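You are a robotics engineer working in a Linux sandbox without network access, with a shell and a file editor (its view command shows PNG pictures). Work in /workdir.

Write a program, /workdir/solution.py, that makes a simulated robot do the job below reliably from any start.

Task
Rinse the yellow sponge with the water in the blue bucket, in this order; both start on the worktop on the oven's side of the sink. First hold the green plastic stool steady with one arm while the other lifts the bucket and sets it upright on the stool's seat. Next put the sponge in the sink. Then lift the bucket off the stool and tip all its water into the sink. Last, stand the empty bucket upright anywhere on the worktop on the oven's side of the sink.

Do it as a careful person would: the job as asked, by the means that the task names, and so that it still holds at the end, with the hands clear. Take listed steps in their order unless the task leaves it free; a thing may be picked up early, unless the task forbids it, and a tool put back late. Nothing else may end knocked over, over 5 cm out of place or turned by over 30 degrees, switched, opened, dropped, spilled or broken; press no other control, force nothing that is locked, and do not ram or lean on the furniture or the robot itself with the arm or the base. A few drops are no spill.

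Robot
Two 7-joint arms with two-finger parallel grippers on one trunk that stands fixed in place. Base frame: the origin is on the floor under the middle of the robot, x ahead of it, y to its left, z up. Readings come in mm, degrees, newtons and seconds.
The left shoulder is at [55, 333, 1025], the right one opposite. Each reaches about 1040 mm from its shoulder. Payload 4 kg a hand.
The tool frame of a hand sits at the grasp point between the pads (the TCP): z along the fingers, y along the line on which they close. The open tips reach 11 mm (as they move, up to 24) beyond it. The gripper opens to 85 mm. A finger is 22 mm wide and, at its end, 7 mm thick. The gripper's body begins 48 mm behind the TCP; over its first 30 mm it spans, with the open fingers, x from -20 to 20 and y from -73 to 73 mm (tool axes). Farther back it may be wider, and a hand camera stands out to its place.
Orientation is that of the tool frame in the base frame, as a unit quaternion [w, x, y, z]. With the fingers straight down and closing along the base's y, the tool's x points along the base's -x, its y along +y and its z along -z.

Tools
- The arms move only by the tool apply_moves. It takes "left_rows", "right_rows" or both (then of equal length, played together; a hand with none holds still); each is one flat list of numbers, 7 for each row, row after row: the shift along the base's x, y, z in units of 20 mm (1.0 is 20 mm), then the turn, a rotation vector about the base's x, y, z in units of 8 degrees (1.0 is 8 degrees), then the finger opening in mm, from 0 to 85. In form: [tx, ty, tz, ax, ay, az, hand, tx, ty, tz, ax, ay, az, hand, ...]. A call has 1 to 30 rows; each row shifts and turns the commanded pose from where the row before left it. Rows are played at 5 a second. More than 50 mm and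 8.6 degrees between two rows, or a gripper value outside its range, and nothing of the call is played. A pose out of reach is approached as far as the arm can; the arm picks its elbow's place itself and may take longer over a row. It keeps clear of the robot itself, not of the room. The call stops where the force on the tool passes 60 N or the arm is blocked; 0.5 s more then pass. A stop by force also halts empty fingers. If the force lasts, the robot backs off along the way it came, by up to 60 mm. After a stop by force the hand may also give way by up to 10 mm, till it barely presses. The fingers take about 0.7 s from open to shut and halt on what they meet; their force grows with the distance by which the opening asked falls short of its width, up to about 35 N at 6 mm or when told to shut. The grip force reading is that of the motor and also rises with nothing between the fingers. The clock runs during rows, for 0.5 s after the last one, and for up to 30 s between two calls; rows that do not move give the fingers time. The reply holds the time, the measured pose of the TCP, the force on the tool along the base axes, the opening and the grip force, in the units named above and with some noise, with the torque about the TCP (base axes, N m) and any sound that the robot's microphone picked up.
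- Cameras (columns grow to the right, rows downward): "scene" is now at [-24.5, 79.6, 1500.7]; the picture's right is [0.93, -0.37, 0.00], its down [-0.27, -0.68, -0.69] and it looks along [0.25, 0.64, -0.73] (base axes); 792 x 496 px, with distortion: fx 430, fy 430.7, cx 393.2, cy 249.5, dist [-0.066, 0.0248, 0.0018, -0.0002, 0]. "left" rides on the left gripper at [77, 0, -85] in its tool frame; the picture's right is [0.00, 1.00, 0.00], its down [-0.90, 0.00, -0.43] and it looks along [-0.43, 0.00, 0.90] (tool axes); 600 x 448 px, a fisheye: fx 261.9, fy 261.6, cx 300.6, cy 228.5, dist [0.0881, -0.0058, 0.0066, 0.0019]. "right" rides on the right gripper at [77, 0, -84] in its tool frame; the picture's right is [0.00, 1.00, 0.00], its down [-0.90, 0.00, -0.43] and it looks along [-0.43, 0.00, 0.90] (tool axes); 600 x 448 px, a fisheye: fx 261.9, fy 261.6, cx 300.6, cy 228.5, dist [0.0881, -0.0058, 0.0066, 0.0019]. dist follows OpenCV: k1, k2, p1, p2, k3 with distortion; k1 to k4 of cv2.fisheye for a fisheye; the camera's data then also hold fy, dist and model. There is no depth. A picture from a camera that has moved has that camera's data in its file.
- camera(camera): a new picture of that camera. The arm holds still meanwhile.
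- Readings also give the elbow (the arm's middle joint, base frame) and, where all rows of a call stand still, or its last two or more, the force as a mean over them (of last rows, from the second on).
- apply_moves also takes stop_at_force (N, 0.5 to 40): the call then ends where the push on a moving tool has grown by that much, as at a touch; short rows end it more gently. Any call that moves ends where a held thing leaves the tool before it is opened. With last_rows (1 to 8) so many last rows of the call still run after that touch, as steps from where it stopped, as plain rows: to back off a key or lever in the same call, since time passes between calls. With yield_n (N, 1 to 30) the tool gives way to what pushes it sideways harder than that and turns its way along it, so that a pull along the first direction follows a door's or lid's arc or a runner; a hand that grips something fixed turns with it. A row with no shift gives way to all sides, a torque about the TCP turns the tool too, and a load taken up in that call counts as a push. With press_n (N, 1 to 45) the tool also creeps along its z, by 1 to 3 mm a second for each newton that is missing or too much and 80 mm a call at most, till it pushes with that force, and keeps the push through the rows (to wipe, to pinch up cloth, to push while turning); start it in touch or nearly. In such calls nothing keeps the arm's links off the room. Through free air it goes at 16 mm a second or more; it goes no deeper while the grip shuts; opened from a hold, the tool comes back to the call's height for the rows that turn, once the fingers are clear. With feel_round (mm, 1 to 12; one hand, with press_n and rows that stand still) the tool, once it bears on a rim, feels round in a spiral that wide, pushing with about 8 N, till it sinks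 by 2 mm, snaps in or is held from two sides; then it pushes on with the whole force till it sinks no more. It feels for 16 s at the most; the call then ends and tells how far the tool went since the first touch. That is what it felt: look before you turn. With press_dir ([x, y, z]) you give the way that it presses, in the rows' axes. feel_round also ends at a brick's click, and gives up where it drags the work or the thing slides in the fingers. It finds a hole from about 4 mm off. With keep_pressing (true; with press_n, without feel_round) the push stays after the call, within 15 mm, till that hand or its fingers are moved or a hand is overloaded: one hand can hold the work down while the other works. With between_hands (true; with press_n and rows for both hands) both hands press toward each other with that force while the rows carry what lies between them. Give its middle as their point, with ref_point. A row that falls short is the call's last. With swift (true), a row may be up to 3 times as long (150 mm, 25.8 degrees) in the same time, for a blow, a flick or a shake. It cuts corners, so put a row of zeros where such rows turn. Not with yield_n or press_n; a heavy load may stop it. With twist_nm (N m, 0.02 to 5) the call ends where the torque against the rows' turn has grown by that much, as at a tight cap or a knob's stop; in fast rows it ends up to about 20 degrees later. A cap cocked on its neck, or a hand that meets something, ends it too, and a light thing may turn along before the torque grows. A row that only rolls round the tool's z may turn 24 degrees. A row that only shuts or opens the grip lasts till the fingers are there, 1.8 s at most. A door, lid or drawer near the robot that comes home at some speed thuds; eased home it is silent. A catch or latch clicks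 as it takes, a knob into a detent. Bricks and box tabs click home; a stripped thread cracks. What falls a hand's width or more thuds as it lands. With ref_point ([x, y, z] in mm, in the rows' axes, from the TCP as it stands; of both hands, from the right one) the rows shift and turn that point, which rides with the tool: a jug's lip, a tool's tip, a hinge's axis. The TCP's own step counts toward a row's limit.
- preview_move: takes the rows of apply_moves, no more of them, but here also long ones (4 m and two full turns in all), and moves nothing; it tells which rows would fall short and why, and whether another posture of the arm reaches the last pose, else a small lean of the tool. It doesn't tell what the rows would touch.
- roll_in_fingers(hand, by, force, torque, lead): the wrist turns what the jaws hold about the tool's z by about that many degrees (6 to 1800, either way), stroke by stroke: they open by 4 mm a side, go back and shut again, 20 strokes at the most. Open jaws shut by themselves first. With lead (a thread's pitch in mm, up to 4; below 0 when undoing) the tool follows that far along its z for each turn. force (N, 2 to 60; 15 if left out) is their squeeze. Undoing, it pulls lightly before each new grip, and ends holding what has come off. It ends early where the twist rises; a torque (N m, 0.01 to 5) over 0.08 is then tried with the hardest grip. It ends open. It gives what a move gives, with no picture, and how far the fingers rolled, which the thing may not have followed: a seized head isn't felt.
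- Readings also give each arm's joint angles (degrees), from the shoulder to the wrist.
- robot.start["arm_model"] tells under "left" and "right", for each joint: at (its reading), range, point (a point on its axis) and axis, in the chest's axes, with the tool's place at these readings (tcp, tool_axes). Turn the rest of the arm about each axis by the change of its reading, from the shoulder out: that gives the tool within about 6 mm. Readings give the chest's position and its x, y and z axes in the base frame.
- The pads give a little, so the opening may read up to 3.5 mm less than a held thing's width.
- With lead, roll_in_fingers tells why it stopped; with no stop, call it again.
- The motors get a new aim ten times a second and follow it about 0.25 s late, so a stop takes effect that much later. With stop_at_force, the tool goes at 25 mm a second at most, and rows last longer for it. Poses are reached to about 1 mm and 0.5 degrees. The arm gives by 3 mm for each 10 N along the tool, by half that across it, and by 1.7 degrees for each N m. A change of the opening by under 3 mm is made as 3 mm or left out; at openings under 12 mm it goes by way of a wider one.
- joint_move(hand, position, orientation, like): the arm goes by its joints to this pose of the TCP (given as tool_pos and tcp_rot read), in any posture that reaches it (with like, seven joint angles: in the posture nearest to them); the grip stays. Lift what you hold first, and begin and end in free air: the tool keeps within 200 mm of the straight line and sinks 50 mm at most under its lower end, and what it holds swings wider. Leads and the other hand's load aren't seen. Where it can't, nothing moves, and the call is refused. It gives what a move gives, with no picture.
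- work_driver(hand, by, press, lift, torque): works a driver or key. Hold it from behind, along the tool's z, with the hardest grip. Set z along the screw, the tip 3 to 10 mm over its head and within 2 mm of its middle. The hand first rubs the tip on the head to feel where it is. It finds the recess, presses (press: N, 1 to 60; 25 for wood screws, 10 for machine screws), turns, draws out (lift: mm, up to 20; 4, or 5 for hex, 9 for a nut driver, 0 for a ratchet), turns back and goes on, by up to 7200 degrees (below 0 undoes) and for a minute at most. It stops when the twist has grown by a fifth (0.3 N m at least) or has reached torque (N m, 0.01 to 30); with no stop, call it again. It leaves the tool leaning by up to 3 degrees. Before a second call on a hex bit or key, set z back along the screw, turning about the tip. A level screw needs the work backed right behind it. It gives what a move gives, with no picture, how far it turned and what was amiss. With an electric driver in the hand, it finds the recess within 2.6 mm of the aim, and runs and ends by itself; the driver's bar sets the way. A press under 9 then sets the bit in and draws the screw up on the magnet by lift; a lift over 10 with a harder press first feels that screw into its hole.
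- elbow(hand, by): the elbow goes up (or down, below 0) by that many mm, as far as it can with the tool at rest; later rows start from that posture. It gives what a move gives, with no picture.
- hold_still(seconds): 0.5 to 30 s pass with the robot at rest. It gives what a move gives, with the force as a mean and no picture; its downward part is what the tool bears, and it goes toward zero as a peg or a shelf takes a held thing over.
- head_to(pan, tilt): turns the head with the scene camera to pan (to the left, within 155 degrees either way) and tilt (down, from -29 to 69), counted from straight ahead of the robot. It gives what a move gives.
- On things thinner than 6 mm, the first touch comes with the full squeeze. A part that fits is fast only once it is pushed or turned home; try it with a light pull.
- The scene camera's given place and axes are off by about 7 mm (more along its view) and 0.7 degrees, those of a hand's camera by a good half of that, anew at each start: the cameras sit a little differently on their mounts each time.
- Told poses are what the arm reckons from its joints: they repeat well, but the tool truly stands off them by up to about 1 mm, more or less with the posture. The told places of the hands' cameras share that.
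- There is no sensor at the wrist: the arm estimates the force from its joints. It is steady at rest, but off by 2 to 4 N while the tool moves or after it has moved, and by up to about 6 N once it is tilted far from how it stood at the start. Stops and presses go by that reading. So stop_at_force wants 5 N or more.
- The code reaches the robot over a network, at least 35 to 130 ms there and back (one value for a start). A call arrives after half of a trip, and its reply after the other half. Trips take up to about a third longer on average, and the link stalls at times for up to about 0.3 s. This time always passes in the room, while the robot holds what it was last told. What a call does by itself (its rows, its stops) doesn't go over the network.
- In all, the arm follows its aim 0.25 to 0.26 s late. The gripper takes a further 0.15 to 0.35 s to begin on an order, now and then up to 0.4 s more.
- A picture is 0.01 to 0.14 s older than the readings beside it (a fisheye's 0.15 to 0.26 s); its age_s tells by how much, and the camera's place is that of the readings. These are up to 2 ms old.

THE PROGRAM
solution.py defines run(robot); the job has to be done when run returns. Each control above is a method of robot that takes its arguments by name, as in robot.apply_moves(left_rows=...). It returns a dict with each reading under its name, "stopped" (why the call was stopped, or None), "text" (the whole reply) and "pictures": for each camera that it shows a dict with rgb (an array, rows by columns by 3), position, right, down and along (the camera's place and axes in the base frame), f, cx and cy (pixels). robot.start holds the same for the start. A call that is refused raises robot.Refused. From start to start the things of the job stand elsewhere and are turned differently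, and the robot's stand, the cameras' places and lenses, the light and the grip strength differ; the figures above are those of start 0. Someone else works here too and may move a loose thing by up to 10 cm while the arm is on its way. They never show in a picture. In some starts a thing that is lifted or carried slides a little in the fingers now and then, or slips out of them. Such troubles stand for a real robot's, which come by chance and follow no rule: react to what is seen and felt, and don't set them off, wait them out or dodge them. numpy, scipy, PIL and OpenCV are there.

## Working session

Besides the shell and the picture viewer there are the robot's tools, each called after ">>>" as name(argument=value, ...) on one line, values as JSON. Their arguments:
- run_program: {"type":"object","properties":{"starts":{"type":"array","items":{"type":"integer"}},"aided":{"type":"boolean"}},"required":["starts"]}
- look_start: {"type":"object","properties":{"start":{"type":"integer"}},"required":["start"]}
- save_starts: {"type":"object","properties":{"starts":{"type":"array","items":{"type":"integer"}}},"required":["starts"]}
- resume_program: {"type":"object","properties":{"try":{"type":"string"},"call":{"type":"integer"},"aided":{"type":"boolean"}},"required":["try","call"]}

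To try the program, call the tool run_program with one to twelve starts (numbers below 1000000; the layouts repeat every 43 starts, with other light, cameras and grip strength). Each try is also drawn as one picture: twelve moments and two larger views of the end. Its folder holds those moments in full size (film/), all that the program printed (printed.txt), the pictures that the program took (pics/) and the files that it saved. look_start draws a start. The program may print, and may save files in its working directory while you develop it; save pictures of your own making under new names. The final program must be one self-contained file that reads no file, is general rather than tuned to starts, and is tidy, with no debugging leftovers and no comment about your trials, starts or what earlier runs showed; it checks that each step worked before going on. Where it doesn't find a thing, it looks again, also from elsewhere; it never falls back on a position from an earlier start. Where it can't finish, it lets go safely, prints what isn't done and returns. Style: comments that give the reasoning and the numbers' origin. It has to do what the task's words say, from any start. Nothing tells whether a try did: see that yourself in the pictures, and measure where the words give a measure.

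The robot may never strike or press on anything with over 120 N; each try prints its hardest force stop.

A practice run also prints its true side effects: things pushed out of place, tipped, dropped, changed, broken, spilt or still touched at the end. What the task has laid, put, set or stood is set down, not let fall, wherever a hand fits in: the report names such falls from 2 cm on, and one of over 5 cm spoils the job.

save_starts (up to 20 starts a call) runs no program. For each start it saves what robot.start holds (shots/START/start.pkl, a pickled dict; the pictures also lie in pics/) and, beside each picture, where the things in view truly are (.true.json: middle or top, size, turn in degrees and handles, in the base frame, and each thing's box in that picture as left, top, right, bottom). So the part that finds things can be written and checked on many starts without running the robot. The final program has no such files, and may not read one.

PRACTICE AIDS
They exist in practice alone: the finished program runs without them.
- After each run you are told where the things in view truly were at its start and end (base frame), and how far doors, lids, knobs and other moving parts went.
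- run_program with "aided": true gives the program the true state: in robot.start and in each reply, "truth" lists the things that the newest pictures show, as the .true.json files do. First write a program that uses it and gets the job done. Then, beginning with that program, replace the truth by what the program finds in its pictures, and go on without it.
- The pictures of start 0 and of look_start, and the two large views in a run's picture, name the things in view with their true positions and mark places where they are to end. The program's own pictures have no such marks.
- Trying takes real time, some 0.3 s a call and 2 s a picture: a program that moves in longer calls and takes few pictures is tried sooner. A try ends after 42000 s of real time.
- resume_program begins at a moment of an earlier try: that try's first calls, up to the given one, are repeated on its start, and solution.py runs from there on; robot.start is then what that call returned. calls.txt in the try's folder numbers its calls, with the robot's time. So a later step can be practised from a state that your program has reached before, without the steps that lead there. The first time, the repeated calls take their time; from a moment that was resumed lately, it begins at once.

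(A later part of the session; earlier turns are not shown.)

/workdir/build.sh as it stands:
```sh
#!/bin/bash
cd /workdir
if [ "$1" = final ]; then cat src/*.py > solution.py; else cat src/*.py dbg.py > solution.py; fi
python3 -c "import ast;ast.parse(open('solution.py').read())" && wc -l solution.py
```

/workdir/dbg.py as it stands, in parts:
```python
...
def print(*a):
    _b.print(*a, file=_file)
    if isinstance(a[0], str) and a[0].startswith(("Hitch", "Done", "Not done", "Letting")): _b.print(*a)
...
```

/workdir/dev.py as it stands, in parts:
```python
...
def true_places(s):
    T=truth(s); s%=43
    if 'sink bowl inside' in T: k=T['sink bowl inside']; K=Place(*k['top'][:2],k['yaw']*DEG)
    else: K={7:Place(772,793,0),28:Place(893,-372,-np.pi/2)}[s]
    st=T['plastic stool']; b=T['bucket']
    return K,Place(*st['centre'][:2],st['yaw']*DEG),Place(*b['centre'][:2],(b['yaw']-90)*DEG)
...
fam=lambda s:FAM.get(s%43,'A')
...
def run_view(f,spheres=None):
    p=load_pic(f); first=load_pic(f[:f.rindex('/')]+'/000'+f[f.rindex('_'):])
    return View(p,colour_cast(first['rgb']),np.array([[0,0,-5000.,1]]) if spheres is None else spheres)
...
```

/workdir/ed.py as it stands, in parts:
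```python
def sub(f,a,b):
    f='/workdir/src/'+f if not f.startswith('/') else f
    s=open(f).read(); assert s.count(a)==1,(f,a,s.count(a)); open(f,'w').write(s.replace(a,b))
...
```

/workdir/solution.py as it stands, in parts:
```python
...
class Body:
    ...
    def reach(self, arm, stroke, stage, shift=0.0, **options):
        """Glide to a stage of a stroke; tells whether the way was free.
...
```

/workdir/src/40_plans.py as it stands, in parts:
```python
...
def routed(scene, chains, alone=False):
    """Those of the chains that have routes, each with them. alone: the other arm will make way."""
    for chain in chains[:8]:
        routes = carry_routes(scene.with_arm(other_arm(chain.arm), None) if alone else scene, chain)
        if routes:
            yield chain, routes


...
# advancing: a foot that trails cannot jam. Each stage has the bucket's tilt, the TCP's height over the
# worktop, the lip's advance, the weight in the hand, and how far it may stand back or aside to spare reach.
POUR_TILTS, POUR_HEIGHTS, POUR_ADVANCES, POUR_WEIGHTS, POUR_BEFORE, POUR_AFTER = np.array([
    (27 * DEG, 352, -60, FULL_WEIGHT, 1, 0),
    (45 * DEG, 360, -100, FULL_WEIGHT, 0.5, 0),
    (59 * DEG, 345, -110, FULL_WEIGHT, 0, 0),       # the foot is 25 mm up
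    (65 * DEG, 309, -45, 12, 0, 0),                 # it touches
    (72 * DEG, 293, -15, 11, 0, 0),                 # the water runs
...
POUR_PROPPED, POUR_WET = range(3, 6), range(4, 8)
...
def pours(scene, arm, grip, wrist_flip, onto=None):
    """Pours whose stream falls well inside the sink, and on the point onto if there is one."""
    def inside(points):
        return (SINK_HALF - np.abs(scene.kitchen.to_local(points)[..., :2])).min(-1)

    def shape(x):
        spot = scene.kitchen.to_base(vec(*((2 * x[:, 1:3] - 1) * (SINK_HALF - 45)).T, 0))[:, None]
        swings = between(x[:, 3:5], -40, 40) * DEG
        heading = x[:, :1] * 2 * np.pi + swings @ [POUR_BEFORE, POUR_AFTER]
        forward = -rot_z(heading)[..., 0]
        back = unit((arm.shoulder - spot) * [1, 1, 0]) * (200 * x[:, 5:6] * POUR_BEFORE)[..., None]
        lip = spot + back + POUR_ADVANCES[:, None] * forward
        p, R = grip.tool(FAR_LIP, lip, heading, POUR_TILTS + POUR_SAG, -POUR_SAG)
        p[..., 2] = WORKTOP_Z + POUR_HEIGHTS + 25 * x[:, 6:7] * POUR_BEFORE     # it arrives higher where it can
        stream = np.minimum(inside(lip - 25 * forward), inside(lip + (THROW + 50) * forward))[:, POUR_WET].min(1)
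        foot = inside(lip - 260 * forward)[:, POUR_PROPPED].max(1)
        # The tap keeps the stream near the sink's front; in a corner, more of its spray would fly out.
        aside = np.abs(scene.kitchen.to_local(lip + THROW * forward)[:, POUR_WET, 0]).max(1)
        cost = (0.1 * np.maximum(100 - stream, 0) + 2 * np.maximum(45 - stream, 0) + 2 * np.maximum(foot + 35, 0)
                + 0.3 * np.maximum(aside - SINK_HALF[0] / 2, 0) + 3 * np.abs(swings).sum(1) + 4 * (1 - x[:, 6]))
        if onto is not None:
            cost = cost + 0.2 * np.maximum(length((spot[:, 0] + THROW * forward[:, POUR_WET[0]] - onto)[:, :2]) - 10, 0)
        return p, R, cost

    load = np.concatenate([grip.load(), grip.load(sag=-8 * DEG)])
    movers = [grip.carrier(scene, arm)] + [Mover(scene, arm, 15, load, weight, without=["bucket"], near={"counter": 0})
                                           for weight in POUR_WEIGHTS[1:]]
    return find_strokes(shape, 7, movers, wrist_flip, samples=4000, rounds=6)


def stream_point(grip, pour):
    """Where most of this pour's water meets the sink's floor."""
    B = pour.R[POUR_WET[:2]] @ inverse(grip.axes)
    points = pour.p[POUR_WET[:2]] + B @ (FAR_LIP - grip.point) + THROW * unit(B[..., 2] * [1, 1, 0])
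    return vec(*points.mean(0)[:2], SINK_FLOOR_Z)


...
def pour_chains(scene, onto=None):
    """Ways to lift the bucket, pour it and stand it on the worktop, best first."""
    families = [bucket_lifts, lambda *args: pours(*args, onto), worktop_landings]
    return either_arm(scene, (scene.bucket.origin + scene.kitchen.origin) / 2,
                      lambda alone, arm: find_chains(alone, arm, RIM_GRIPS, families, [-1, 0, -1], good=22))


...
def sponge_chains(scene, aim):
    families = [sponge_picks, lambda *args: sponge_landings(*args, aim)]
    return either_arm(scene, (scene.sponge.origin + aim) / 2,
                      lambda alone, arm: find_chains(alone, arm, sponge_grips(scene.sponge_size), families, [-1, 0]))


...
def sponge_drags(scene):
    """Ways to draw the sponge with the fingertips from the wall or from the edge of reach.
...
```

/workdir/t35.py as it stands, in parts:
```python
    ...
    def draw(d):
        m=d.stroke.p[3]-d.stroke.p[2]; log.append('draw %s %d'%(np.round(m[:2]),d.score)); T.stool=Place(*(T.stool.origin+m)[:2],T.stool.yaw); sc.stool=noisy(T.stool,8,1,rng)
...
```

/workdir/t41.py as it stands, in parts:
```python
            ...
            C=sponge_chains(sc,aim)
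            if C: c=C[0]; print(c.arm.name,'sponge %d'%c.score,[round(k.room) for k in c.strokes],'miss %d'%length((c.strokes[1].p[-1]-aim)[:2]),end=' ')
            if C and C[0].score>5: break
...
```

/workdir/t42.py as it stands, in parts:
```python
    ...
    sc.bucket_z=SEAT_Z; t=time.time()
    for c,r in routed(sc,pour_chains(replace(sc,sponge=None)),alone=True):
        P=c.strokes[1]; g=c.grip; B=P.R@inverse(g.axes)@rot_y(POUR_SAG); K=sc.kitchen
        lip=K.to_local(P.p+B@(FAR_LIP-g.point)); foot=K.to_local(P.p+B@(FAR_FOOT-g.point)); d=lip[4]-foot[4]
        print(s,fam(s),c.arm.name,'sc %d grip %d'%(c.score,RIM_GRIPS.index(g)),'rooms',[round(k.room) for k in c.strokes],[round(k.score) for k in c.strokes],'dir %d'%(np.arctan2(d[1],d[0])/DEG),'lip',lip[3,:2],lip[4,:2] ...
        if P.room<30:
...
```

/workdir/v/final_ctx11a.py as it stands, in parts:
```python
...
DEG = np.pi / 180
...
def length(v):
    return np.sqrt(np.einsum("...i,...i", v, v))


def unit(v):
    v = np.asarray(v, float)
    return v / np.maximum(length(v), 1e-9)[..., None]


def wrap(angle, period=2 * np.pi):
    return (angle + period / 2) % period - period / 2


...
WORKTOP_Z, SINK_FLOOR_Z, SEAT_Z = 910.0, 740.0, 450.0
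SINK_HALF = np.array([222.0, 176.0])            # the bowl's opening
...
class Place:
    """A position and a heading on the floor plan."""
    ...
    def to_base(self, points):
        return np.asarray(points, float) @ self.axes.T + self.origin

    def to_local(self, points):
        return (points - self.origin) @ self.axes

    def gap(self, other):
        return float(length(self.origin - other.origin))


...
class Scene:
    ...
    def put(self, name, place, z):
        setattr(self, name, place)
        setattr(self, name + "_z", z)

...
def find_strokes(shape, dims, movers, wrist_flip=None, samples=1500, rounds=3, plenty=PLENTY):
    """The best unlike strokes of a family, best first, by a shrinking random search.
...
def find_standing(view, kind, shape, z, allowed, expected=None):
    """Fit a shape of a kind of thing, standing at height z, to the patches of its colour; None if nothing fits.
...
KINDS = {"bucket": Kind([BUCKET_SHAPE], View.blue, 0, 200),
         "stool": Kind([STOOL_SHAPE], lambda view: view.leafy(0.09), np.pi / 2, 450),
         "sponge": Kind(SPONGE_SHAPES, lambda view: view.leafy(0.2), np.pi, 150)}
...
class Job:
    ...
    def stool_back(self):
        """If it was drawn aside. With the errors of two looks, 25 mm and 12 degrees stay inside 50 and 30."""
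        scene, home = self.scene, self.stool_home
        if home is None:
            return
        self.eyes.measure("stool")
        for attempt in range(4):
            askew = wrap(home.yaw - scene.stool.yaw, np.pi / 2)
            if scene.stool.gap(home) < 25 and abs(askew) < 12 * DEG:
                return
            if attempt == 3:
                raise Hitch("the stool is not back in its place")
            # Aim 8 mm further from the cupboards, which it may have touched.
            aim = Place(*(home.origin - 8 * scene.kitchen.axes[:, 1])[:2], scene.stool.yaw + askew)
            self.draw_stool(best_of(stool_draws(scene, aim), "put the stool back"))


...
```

```bash
cd /workdir && export OMP_NUM_THREADS=1 && python3 - <<'EOF'
from ed import *
sub('40_plans.py','''        back = unit((arm.shoulder - spot) * [1, 1, 0]) * (200 * x[:, 5:6] * POUR_BEFORE)[..., None]
        lip = spot + back + POUR_ADVANCES[:, None] * forward
''','''        back = (x[:, 5:7] * [200, 50]) @ [POUR_BEFORE, POUR_AFTER]
        lip = spot + back[..., None] * unit((arm.shoulder - spot) * [1, 1, 0]) + POUR_ADVANCES[:, None] * forward
''')
sub('40_plans.py','25 * x[:, 6:7] * POUR_BEFORE','25 * x[:, 7:8] * POUR_BEFORE')
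sub('40_plans.py','4 * (1 - x[:, 6]))','4 * (1 - x[:, 7]))')
sub('40_plans.py','find_strokes(shape, 7, movers, wrist_flip, samples=4000, rounds=6)','find_strokes(shape, 8, movers, wrist_flip, samples=4000, rounds=6)')
sub('40_plans.py','[:, POUR_WET, 0]).max(1)','[:, POUR_WET[:2], 0]).max(1)')
sub('40_plans.py','0.3 * np.maximum(aside - SINK_HALF[0] / 2, 0)','0.15 * np.maximum(aside - 90, 0)')
EOF
(timeout 570 python3 t42.py 20 20 9 10 16 18 0 3 7 14 31 2 29 > /tmp/a.txt &  timeout 570 python3 t42.py 42 23 24 24 35 38 6 11 12 32 15 28 > /tmp/b.txt; wait); cat /tmp/a.txt /tmp/b.txt
```

```text
20 D left sc 13 grip 6 rooms [40, 40, 40] [38, 28, 39] dir 108 lip [ -55. -123.] [-65. -94.] [-74. -66.] [-115.  -92.] foot [  18. -345.] aim [-74. -64.] sh [-763. -517.] 17s
20 D left sc 21 grip 0 rooms [40, 40, 40] [38, 23, 39] dir 111 lip [ -95. -136.] [-106. -108.] [-116.  -80.] [-144.  -98.] foot [  -9. -354.] aim [-117.  -78.] sh [-763. -517.] 16s
9 D left sc 25 grip 0 rooms [40, 40, 40] [32, 31, 39] dir 109 lip [ -61. -127.] [-71. -99.] [-81. -71.] [-117.  -97.] foot [  19. -348.] aim [-82. -69.] sh [-663. -518.] 22s
10 D left sc 26 grip 0 rooms [40, 40, 40] [38, 34, 39] dir 108 lip [ -56. -126.] [-65. -97.] [-74. -68.] [-111.  -95.] foot [  17. -348.] aim [-75. -67.] sh [-663. -518.] 18s
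16 D left sc 26 grip 0 rooms [40, 40, 40] [38, 30, 39] dir 107 lip [ -59. -130.] [ -68. -101.] [-77. -72.] [-115. -100.] foot [  13. -353.] aim [-78. -71.] sh [-663. -518.] 21s
18 D left sc 28 grip 0 rooms [40, 40, 40] [38, 33, 40] dir 118 lip [ -47. -120.] [-61. -94.] [-76. -68.] [-112.  -95.] foot [  67. -325.] aim [-77. -66.] sh [-663. -518.] 18s
0 A left sc 27 grip 0 rooms [40, 40, 40] [38, 33, 38] dir 92 lip [ -70. -103.] [-72. -73.] [-73. -43.] [-110.  -74.] foot [ -59. -337.] aim [-73. -42.] sh [-562. -463.] 3s
3 A left sc 26 grip 0 rooms [40, 40, 40] [31, 30, 38] dir 107 lip [ -31. -125.] [-40. -96.] [-49. -68.] [-75. -85.] foot [  39. -348.] aim [-50. -66.] sh [-612. -463.] 5s
7 A left sc 27 grip 0 rooms [40, 40, 40] [39, 31, 40] dir 98 lip [ -87. -134.] [ -91. -105.] [-95. -75.] [-131.  -95.] foot [ -53. -366.] aim [-96. -73.] sh [-712. -463.] 20s
14 A left sc 26 grip 0 rooms [40, 40, 40] [39, 32, 39] dir 99 lip [ -79. -135.] [ -83. -106.] [-88. -76.] [-125.  -97.] foot [ -41. -367.] aim [-88. -74.] sh [-712. -463.] 18s
31 B left sc 25 grip 0 rooms [40, 40, 40] [39, 31, 40] dir 135 lip [ 115. -123.] [  94. -102.] [ 73. -81.] [  59. -108.] foot [ 282. -288.] aim [ 71. -80.] sh [-152. -583.] 6s
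2 C right sc 29 grip 1 rooms [40, 40, 40] [39, 35, 40] dir 16 lip [-139.  -56.] [-110.  -48.] [-81. -39.] [-94. -86.] foot [-363. -124.] aim [-80. -39.] sh [-292. -683.] 5s
29 E right sc 30 grip 1 rooms [40, 40, 40] [38, 34, 38] dir 13 lip [-155.  -95.] [-126.  -88.] [-97. -81.] [ -88. -106.] foot [-384. -148.] aim [-95. -81.] sh [  68. -563.] 5s
42 D left sc 6 grip 0 rooms [34, 37, 40] [13, 16, 38] dir 110 lip [-104. -136.] [-114. -108.] [-124.  -79.] [-143.  -91.] foot [ -22. -356.] aim [-125.  -78.] sh [-763. -517.] 20s
23 D left sc 27 grip 0 rooms [40, 40, 40] [36, 32, 39] dir 106 lip [ -63. -127.] [-72. -98.] [-81. -70.] [-115.  -95.] foot [   4. -352.] aim [-81. -68.] sh [-663. -518.] 20s
24 D left sc 7 grip 7 rooms [40, 33, 40] [39, 18, 40] dir -27 lip [-178.  -29.] [-152.  -43.] [-125.  -57.] [-152.  -78.] foot [-386.   80.] aim [-124.  -58.] sh [-763. -517.] 18s
24 D left sc 8 grip 7 rooms [40, 33, 40] [39, 20, 40] dir -29 lip [-177.   -9.] [-151.  -24.] [-125.  -38.] [-161.  -68.] foot [-382.  106.] aim [-124.  -39.] sh [-763. -517.] 18s
35 D left sc 14 grip 6 rooms [40, 40, 40] [38, 28, 39] dir 109 lip [ -87. -130.] [ -97. -102.] [-106.  -74.] [-144. -103.] foot [ -11. -352.] aim [-107.  -72.] sh [-713. -567.] 20s
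38 D left sc 26 grip 0 rooms [40, 40, 40] [33, 32, 39] dir 106 lip [ -60. -128.] [-68. -99.] [-77. -70.] [-112.  -96.] foot [   5. -353.] aim [-77. -69.] sh [-663. -518.] 20s
6 A left sc 21 grip 1 rooms [40, 40, 40] [39, 27, 39] dir -19 lip [-166.  -55.] [-138.  -65.] [-110.  -75.] [-135.  -98.] foot [-388.   21.] aim [-108.  -76.] sh [-612. -513.] 26s
11 A left sc 16 grip 6 rooms [34, 40, 40] [32, 32, 40] dir 104 lip [ -71. -131.] [ -79. -102.] [-86. -73.] [-114.  -91.] foot [ -12. -358.] aim [-87. -71.] sh [-762. -513.] 16s
12 A left sc 27 grip 0 rooms [40, 40, 40] [37, 33, 40] dir 97 lip [ -76. -129.] [-80. -99.] [-84. -69.] [-98. -79.] foot [ -46. -361.] aim [-85. -68.] sh [-612. -463.] 26s
32 A left sc 28 grip 1 rooms [40, 40, 40] [39, 33, 40] dir -12 lip [-159.    3.] [-130.   -3.] [-101.   -9.] [-135.  -45.] foot [-389.   53.] aim [-99. -10.] sh [-562. -463.] 30s
15 B left sc 24 grip 0 rooms [40, 40, 40] [38, 30, 38] dir 133 lip [ 128. -128.] [ 108. -107.] [ 87. -85.] [  81. -104.] foot [ 289. -299.] aim [ 86. -84.] sh [  -2. -633.] 3s
28 C right sc -2 grip 6 rooms [10, 40, 40] [8, 31, 35] dir 142 lip [  77. -124.] [  53. -106.] [ 29. -87.] [  25. -117.] foot [ 261. -268.] aim [ 28. -86.] sh [ -42. -833.] 19s
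```

```bash
cd /workdir && export OMP_NUM_THREADS=1 && cat > t45.py <<'EOF'
from dev import *
import sys
d=sys.argv[1]; s=int(d.split('start')[1]); K,S,B=true_places(s%43); print('home',S.origin,S.yaw/DEG,'K',K.to_local(S.origin))
kind=KINDS['stool']
for f in sorted(glob.glob(d+'/pics/*t.png')):
    v=run_view(f)
    if length(v.position[:2]-S.origin[:2])>350 or v.position[2]>1300: continue
    fit=find_standing(v,kind,kind.shapes[0],0.0,lambda p:length(p[:,:2])<1200,S)
    print(f[-13:],v.position,fit and (fit.place.origin[:2]-S.origin[:2],round(wrap(fit.place.yaw-S.yaw,np.pi/2)/DEG),round(fit.seen),round(fit.stray,2)))
EOF
python3 t45.py runs/036_start295
```

```text
home [ 35. 604.   0.] -162.0 K [-426. -508.    0.]
/010_left.png [ 28. 600. 719.] (array([-4., -1.]), 0, 1051, np.float64(0.0))
031_right.png [133. 526. 897.] (array([-5., -2.]), -1, 1323, np.float64(0.0))
/042_left.png [-62. 623. 721.] (array([-87.,  25.]), 2, 973, np.float64(0.0))
/064_left.png [-42. 624. 720.] (array([-93.,  29.]), 2, 1151, np.float64(0.0))
/108_left.png [-46. 654. 984.] None
/161_left.png [-36. 662. 986.] None
/167_left.png [122. 640. 884.] (array([182.,  20.]), -29, 144, np.float64(0.0))
/235_left.png [-59. 623. 720.] (array([-94.,  30.]), 1, 1011, np.float64(0.0))
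246_right.png [-114.  391.  637.] (array([-97.,  34.]), 1, 1079, np.float64(0.0))
/256_left.png [ 19. 596. 720.] (array([-30.,   7.]), 6, 984, np.float64(0.0))
272_right.png [-64. 346. 598.] (array([-29.,  18.]), 6, 1058, np.float64(0.0))
/281_left.png [  1. 620. 719.] (array([-32.,   8.]), 6, 1002, np.float64(0.0))
292_right.png [-53. 306. 596.] (array([-33.,  16.]), 6, 969, np.float64(0.0))
/303_left.png [ -4. 612. 719.] (array([-31.,   7.]), 6, 1138, np.float64(0.0))
/307_left.png [  7. 620. 719.] (array([-25.,   8.]), 6, 1137, np.float64(0.0))
```

```bash
cd /workdir && export OMP_NUM_THREADS=1 && python3 - <<'EOF'
from ed import *
sub('40_plans.py','find_strokes(shape, 8, movers, wrist_flip, samples=4000, rounds=6)','find_strokes(shape, 8, movers, wrist_flip, samples=4000, rounds=7)')
sub('40_plans.py','back = (x[:, 5:7] * [200, 50]) @ [POUR_BEFORE, POUR_AFTER]','back = np.minimum(x[:, 5:7] * [200, 120], [200, 50]) @ [POUR_BEFORE, POUR_AFTER]')
sub('70_job.py','''        """If it was drawn aside. With the errors of two looks, 25 mm and 12 degrees stay inside 50 and 30."""
''','''        """If it was drawn aside. It may come up against the cupboards a little early, so less is asked after
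        each draw. With the errors of two looks, 38 mm and 12 degrees still stay inside the allowed 50 and 30."""
''')
sub('70_job.py','scene.stool.gap(home) < 25 and','scene.stool.gap(home) < 20 + 6 * attempt and')
s=open('t42.py').read()
s=s.replace("    for c,r in routed(sc,pour_chains(replace(sc,sponge=None)),alone=True):","""    c=pour_chains(replace(sc,sponge=None))[0]; aim=stream_point(c.grip,c.strokes[1])
    sc.sponge=sc.sponge or Place(*sc.kitchen.to_base([-520,150,0])[:2],0.3)
    sc.bare_from=min(sc.bare_from,sc.kitchen.to_local(sc.sponge.origin)[0]-87)
    for k in range(4):
        C=sponge_chains(sc,aim)
        if (C and C[0].score>5) or k==3: break
        d=sponge_drags(sc)[0].stroke; sc.sponge=Place(*(sc.sponge.origin+d.p[2]-d.p[1])[:2],sc.sponge.yaw)
    sc.put('sponge',Place(*C[0].strokes[1].p[2][:2]),SINK_FLOOR_Z)
    print(s,'aim',sc.kitchen.to_local(aim)[:2],'drags',k,'sponge %d'%C[0].score,sc.kitchen.to_local(sc.sponge.origin)[:2],end=' | '); t=time.time()
    for c,r in routed(sc,pour_chains(sc,sc.sponge.origin),alone=True):""")
s=s.replace("lip[3,:2],lip[4,:2],lip[5,:2],lip[7,:2],'foot',foot[4,:2]","lip[4,:2],lip[7,:2]").replace(",'sh',K.to_local(c.arm.shoulder)[:2]","").replace("print(s,fam(s),c.arm.name,","print(c.arm.name,")
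open('t46.py','w').write(s)
EOF
(python3 t46.py 20 20 35 35 11 9 10 16 18 0 3 7 14 31 2 29 > /tmp/a.txt &  python3 t46.py 42 42 24 24 11 23 38 6 12 32 15 28 > /tmp/b.txt; wait); cat /tmp/a.txt /tmp/b.txt
```

```text
20 aim [-82. -60.] drags 1 sponge 27 [-96. -66.] | left sc 19 grip 0 rooms [40, 40, 40] [38, 21, 40] dir 111 lip [-110. -107.] [-145.  -95.] aim [-121.  -78.] 20s
20 aim [-81. -75.] drags 1 sponge 26 [-101.  -65.] | left sc 15 grip 6 rooms [40, 40, 40] [38, 31, 40] dir 102 lip [ -82. -103.] [-131. -101.] aim [-89. -72.] 17s
35 aim [-81. -70.] drags 2 sponge 31 [-82. -57.] | left sc 18 grip 0 rooms [40, 40, 40] [39, 21, 39] dir 115 lip [-100. -108.] [-138. -101.] aim [-113.  -80.] 16s
35 aim [-79. -70.] drags 1 sponge 22 [-84. -69.] | left sc 10 grip 6 rooms [40, 40, 40] [39, 31, 39] dir 109 lip [ -65. -102.] [-115. -103.] aim [-76. -72.] 20s
11 aim [-85. -75.] drags 0 sponge 13 [-86. -62.] | left sc 16 grip 6 rooms [34, 40, 40] [33, 32, 39] dir 103 lip [ -77. -102.] [-114.  -91.] aim [-84. -71.] 17s
9 aim [-81. -63.] drags 0 sponge 37 [-72. -58.] | left sc 25 grip 0 rooms [40, 40, 40] [38, 29, 39] dir 108 lip [-62. -94.] [-112.  -95.] aim [-72. -64.] 9s
10 aim [-75. -64.] drags 1 sponge 25 [-82. -63.] | left sc 27 grip 0 rooms [40, 40, 40] [39, 32, 39] dir 112 lip [-67. -95.] [-118.  -97.] aim [-79. -66.] 3s
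16 aim [-74. -65.] drags 0 sponge 37 [-66. -65.] | left sc 26 grip 0 rooms [40, 40, 40] [37, 30, 39] dir 117 lip [ -55. -103.] [-104. -103.] aim [-69. -75.] 21s
18 aim [-71. -65.] drags 0 sponge 25 [-73. -59.] | left sc 27 grip 0 rooms [40, 40, 40] [39, 32, 40] dir 116 lip [-54. -94.] [-106.  -96.] aim [-68. -66.] 5s
0 aim [-89. -34.] drags 0 sponge 30 [-93. -32.] | left sc 25 grip 0 rooms [40, 40, 40] [38, 32, 38] dir 88 lip [-91. -68.] [-129.  -71.] aim [-90. -36.] 6s
3 aim [-67. -48.] drags 0 sponge 24 [-77. -59.] | left sc 28 grip 0 rooms [40, 40, 40] [32, 34, 39] dir 97 lip [-71. -94.] [-118.  -94.] aim [-75. -63.] 3s
7 aim [-85. -72.] drags 1 sponge 33 [-99. -78.] | left sc 28 grip 0 rooms [40, 40, 40] [39, 32, 40] dir 119 lip [ -68. -109.] [-125. -107.] aim [-84. -81.] 18s
14 aim [-79. -74.] drags 0 sponge 25 [-89. -70.] | left sc 25 grip 0 rooms [40, 40, 40] [39, 30, 39] dir 102 lip [ -75. -105.] [-125. -101.] aim [-82. -74.] 18s
31 aim [ 47. -67.] drags 0 sponge 31 [ 24. -61.] | left sc 27 grip 0 rooms [40, 40, 40] [39, 33, 40] dir 138 lip [ 64. -87.] [  22. -114.] aim [ 41. -65.] 32s
2 aim [-82. -70.] drags 0 sponge 33 [-79. -58.] | right sc 27 grip 1 rooms [40, 40, 40] [39, 33, 39] dir 6 lip [-114.  -64.] [-93. -87.] aim [-82. -61.] 6s
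29 aim [-86. -62.] drags 0 sponge 30 [-90. -59.] | right sc 28 grip 1 rooms [40, 40, 40] [38, 33, 39] dir 16 lip [-124.  -66.] [-82. -97.] aim [-94. -57.] 5s
42 aim [-122.  -56.] drags 1 sponge 35 [-108.  -58.] | left sc 10 grip 0 rooms [38, 35, 40] [15, 15, 40] dir 110 lip [-108. -109.] [-140.  -94.] aim [-119.  -79.] 20s
42 aim [-113.  -57.] drags 1 sponge 29 [-101.  -55.] | left sc 4 grip 7 rooms [40, 29, 40] [39, 13, 40] dir -33 lip [-153.  -46.] [-147.  -77.] aim [-126.  -64.] 18s
      stage 7 [152.  29.  81.] room 28 kitchen:29@109 reach:39@0 counter:43@41
24 aim [-127.  -55.] drags 0 sponge 30 [-105.  -59.] | left sc 8 grip 7 rooms [40, 40, 40] [38, 28, 40] dir -30 lip [-140.  -42.] [-155.  -87.] aim [-113.  -58.] 17s
24 aim [-114.  -53.] drags 0 sponge 31 [-107.  -59.] | left sc 13 grip 7 rooms [40, 40, 40] [39, 27, 40] dir -31 lip [-145.  -44.] [-155.  -86.] aim [-119.  -61.] 19s
11 aim [-109.  -81.] drags 0 sponge 14 [-104.  -58.] | left sc 15 grip 6 rooms [35, 40, 40] [32, 31, 40] dir 107 lip [-81. -97.] [-132.  -95.] aim [-91. -67.] 16s
23 aim [-93. -74.] drags 0 sponge 33 [-93. -65.] | left sc 29 grip 0 rooms [40, 40, 40] [38, 33, 40] dir 107 lip [ -72. -101.] [-121. -102.] aim [-81. -71.] 20s
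38 aim [-125.  -75.] drags 0 sponge 21 [-126.  -46.] | left sc 24 grip 1 rooms [40, 40, 40] [39, 26, 40] dir -27 lip [-145.  -23.] [-155.  -71.] aim [-117.  -38.] 5s
6 aim [-38. -61.] drags 1 sponge 33 [-49. -62.] | left sc 23 grip 0 rooms [40, 40, 40] [29, 31, 39] dir 99 lip [ -52. -104.] [-100. -105.] aim [-57. -72.] 6s
12 aim [-63. -49.] drags 0 sponge 37 [-71. -54.] | left sc 27 grip 0 rooms [39, 40, 40] [35, 34, 39] dir 97 lip [-68. -90.] [-114.  -90.] aim [-72. -58.] 3s
32 aim [-87. -59.] drags 0 sponge 30 [-83. -51.] | left sc 25 grip 1 rooms [40, 39, 40] [39, 28, 39] dir -8 lip [-131.  -39.] [-138.  -80.] aim [-100.  -43.] 6s
15 aim [-81. -43.] drags 0 sponge 16 [-84. -49.] | left sc 23 grip 1 rooms [40, 40, 40] [28, 36, 39] dir 8 lip [-120.  -49.] [-81. -93.] aim [-88. -45.] 31s
28 aim [ 26. -66.] drags 0 sponge 7 [ 71. -51.] | right sc -3 grip 6 rooms [10, 40, 40] [8, 25, 35] dir 137 lip [  87. -110.] [  60. -111.] aim [ 64. -89.] 20s
```

```bash
cd /workdir && export OMP_NUM_THREADS=1 && python3 - <<'EOF'
from ed import *
sub('40_plans.py','''# worktop, the lip's advance, the weight in the hand, and how far it may stand back or aside to spare reach.
''','''# worktop, the lip's advance, the weight in the hand, and how far it may stand back or aside: before the
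# water runs, to spare reach, and after most has run, to keep the rim off the tap.
''')
sub('40_plans.py','''        # The tap keeps the stream near the sink's front; in a corner, more of its spray would fly out.
''','''        # The tap keeps the stream near the sink's front. The main gush is a sheet over 100 mm wide, and in a
        # corner its spray would fly out, so it stays within 90 mm of the sink's middle line where reach allows.
''')
EOF
./build.sh final && cp solution.py v/final_ctx11b.py && awk 'length>120' solution.py | wc -l; sed -n '/^def pours/,/^def stream_point/p' solution.py; python3 t46.py 9
```

```text
2220 solution.py
0
def pours(scene, arm, grip, wrist_flip, onto=None):
    """Pours whose stream falls well inside the sink, and on the point onto if there is one."""
    def inside(points):
        return (SINK_HALF - np.abs(scene.kitchen.to_local(points)[..., :2])).min(-1)

    def shape(x):
        spot = scene.kitchen.to_base(vec(*((2 * x[:, 1:3] - 1) * (SINK_HALF - 45)).T, 0))[:, None]
        swings = between(x[:, 3:5], -40, 40) * DEG
        heading = x[:, :1] * 2 * np.pi + swings @ [POUR_BEFORE, POUR_AFTER]
        forward = -rot_z(heading)[..., 0]
        back = np.minimum(x[:, 5:7] * [200, 120], [200, 50]) @ [POUR_BEFORE, POUR_AFTER]
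        lip = spot + back[..., None] * unit((arm.shoulder - spot) * [1, 1, 0]) + POUR_ADVANCES[:, None] * forward
        p, R = grip.tool(FAR_LIP, lip, heading, POUR_TILTS + POUR_SAG, -POUR_SAG)
        p[..., 2] = WORKTOP_Z + POUR_HEIGHTS + 25 * x[:, 7:8] * POUR_BEFORE     # it arrives higher where it can
        stream = np.minimum(inside(lip - 25 * forward), inside(lip + (THROW + 50) * forward))[:, POUR_WET].min(1)
        foot = inside(lip - 260 * forward)[:, POUR_PROPPED].max(1)
        # The tap keeps the stream near the sink's front. The main gush is a sheet over 100 mm wide, and in a
        # corner its spray would fly out, so it stays within 90 mm of the sink's middle line where reach allows.
        aside = np.abs(scene.kitchen.to_local(lip + THROW * forward)[:, POUR_WET[:2], 0]).max(1)
        cost = (0.1 * np.maximum(100 - stream, 0) + 2 * np.maximum(45 - stream, 0) + 2 * np.maximum(foot + 35, 0)
                + 0.15 * np.maximum(aside - 90, 0) + 3 * np.abs(swings).sum(1) + 4 * (1 - x[:, 7]))
        if onto is not None:
            cost = cost + 0.2 * np.maximum(length((spot[:, 0] + THROW * forward[:, POUR_WET[0]] - onto)[:, :2]) - 10, 0)
        return p, R, cost

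    load = np.concatenate([grip.load(), grip.load(sag=-8 * DEG)])
    movers = [grip.carrier(scene, arm)] + [Mover(scene, arm, 15, load, weight, without=["bucket"], near={"counter": 0})
                                           for weight in POUR_WEIGHTS[1:]]
    return find_strokes(shape, 8, movers, wrist_flip, samples=4000, rounds=7)


def stream_point(grip, pour):
9 aim [-84. -74.] drags 0 sponge 37 [-81. -67.] | left sc 26 grip 0 rooms [40, 40, 40] [38, 30, 40] dir 112 lip [-64. -98.] [-116. -100.] aim [-77. -69.] 7s
```

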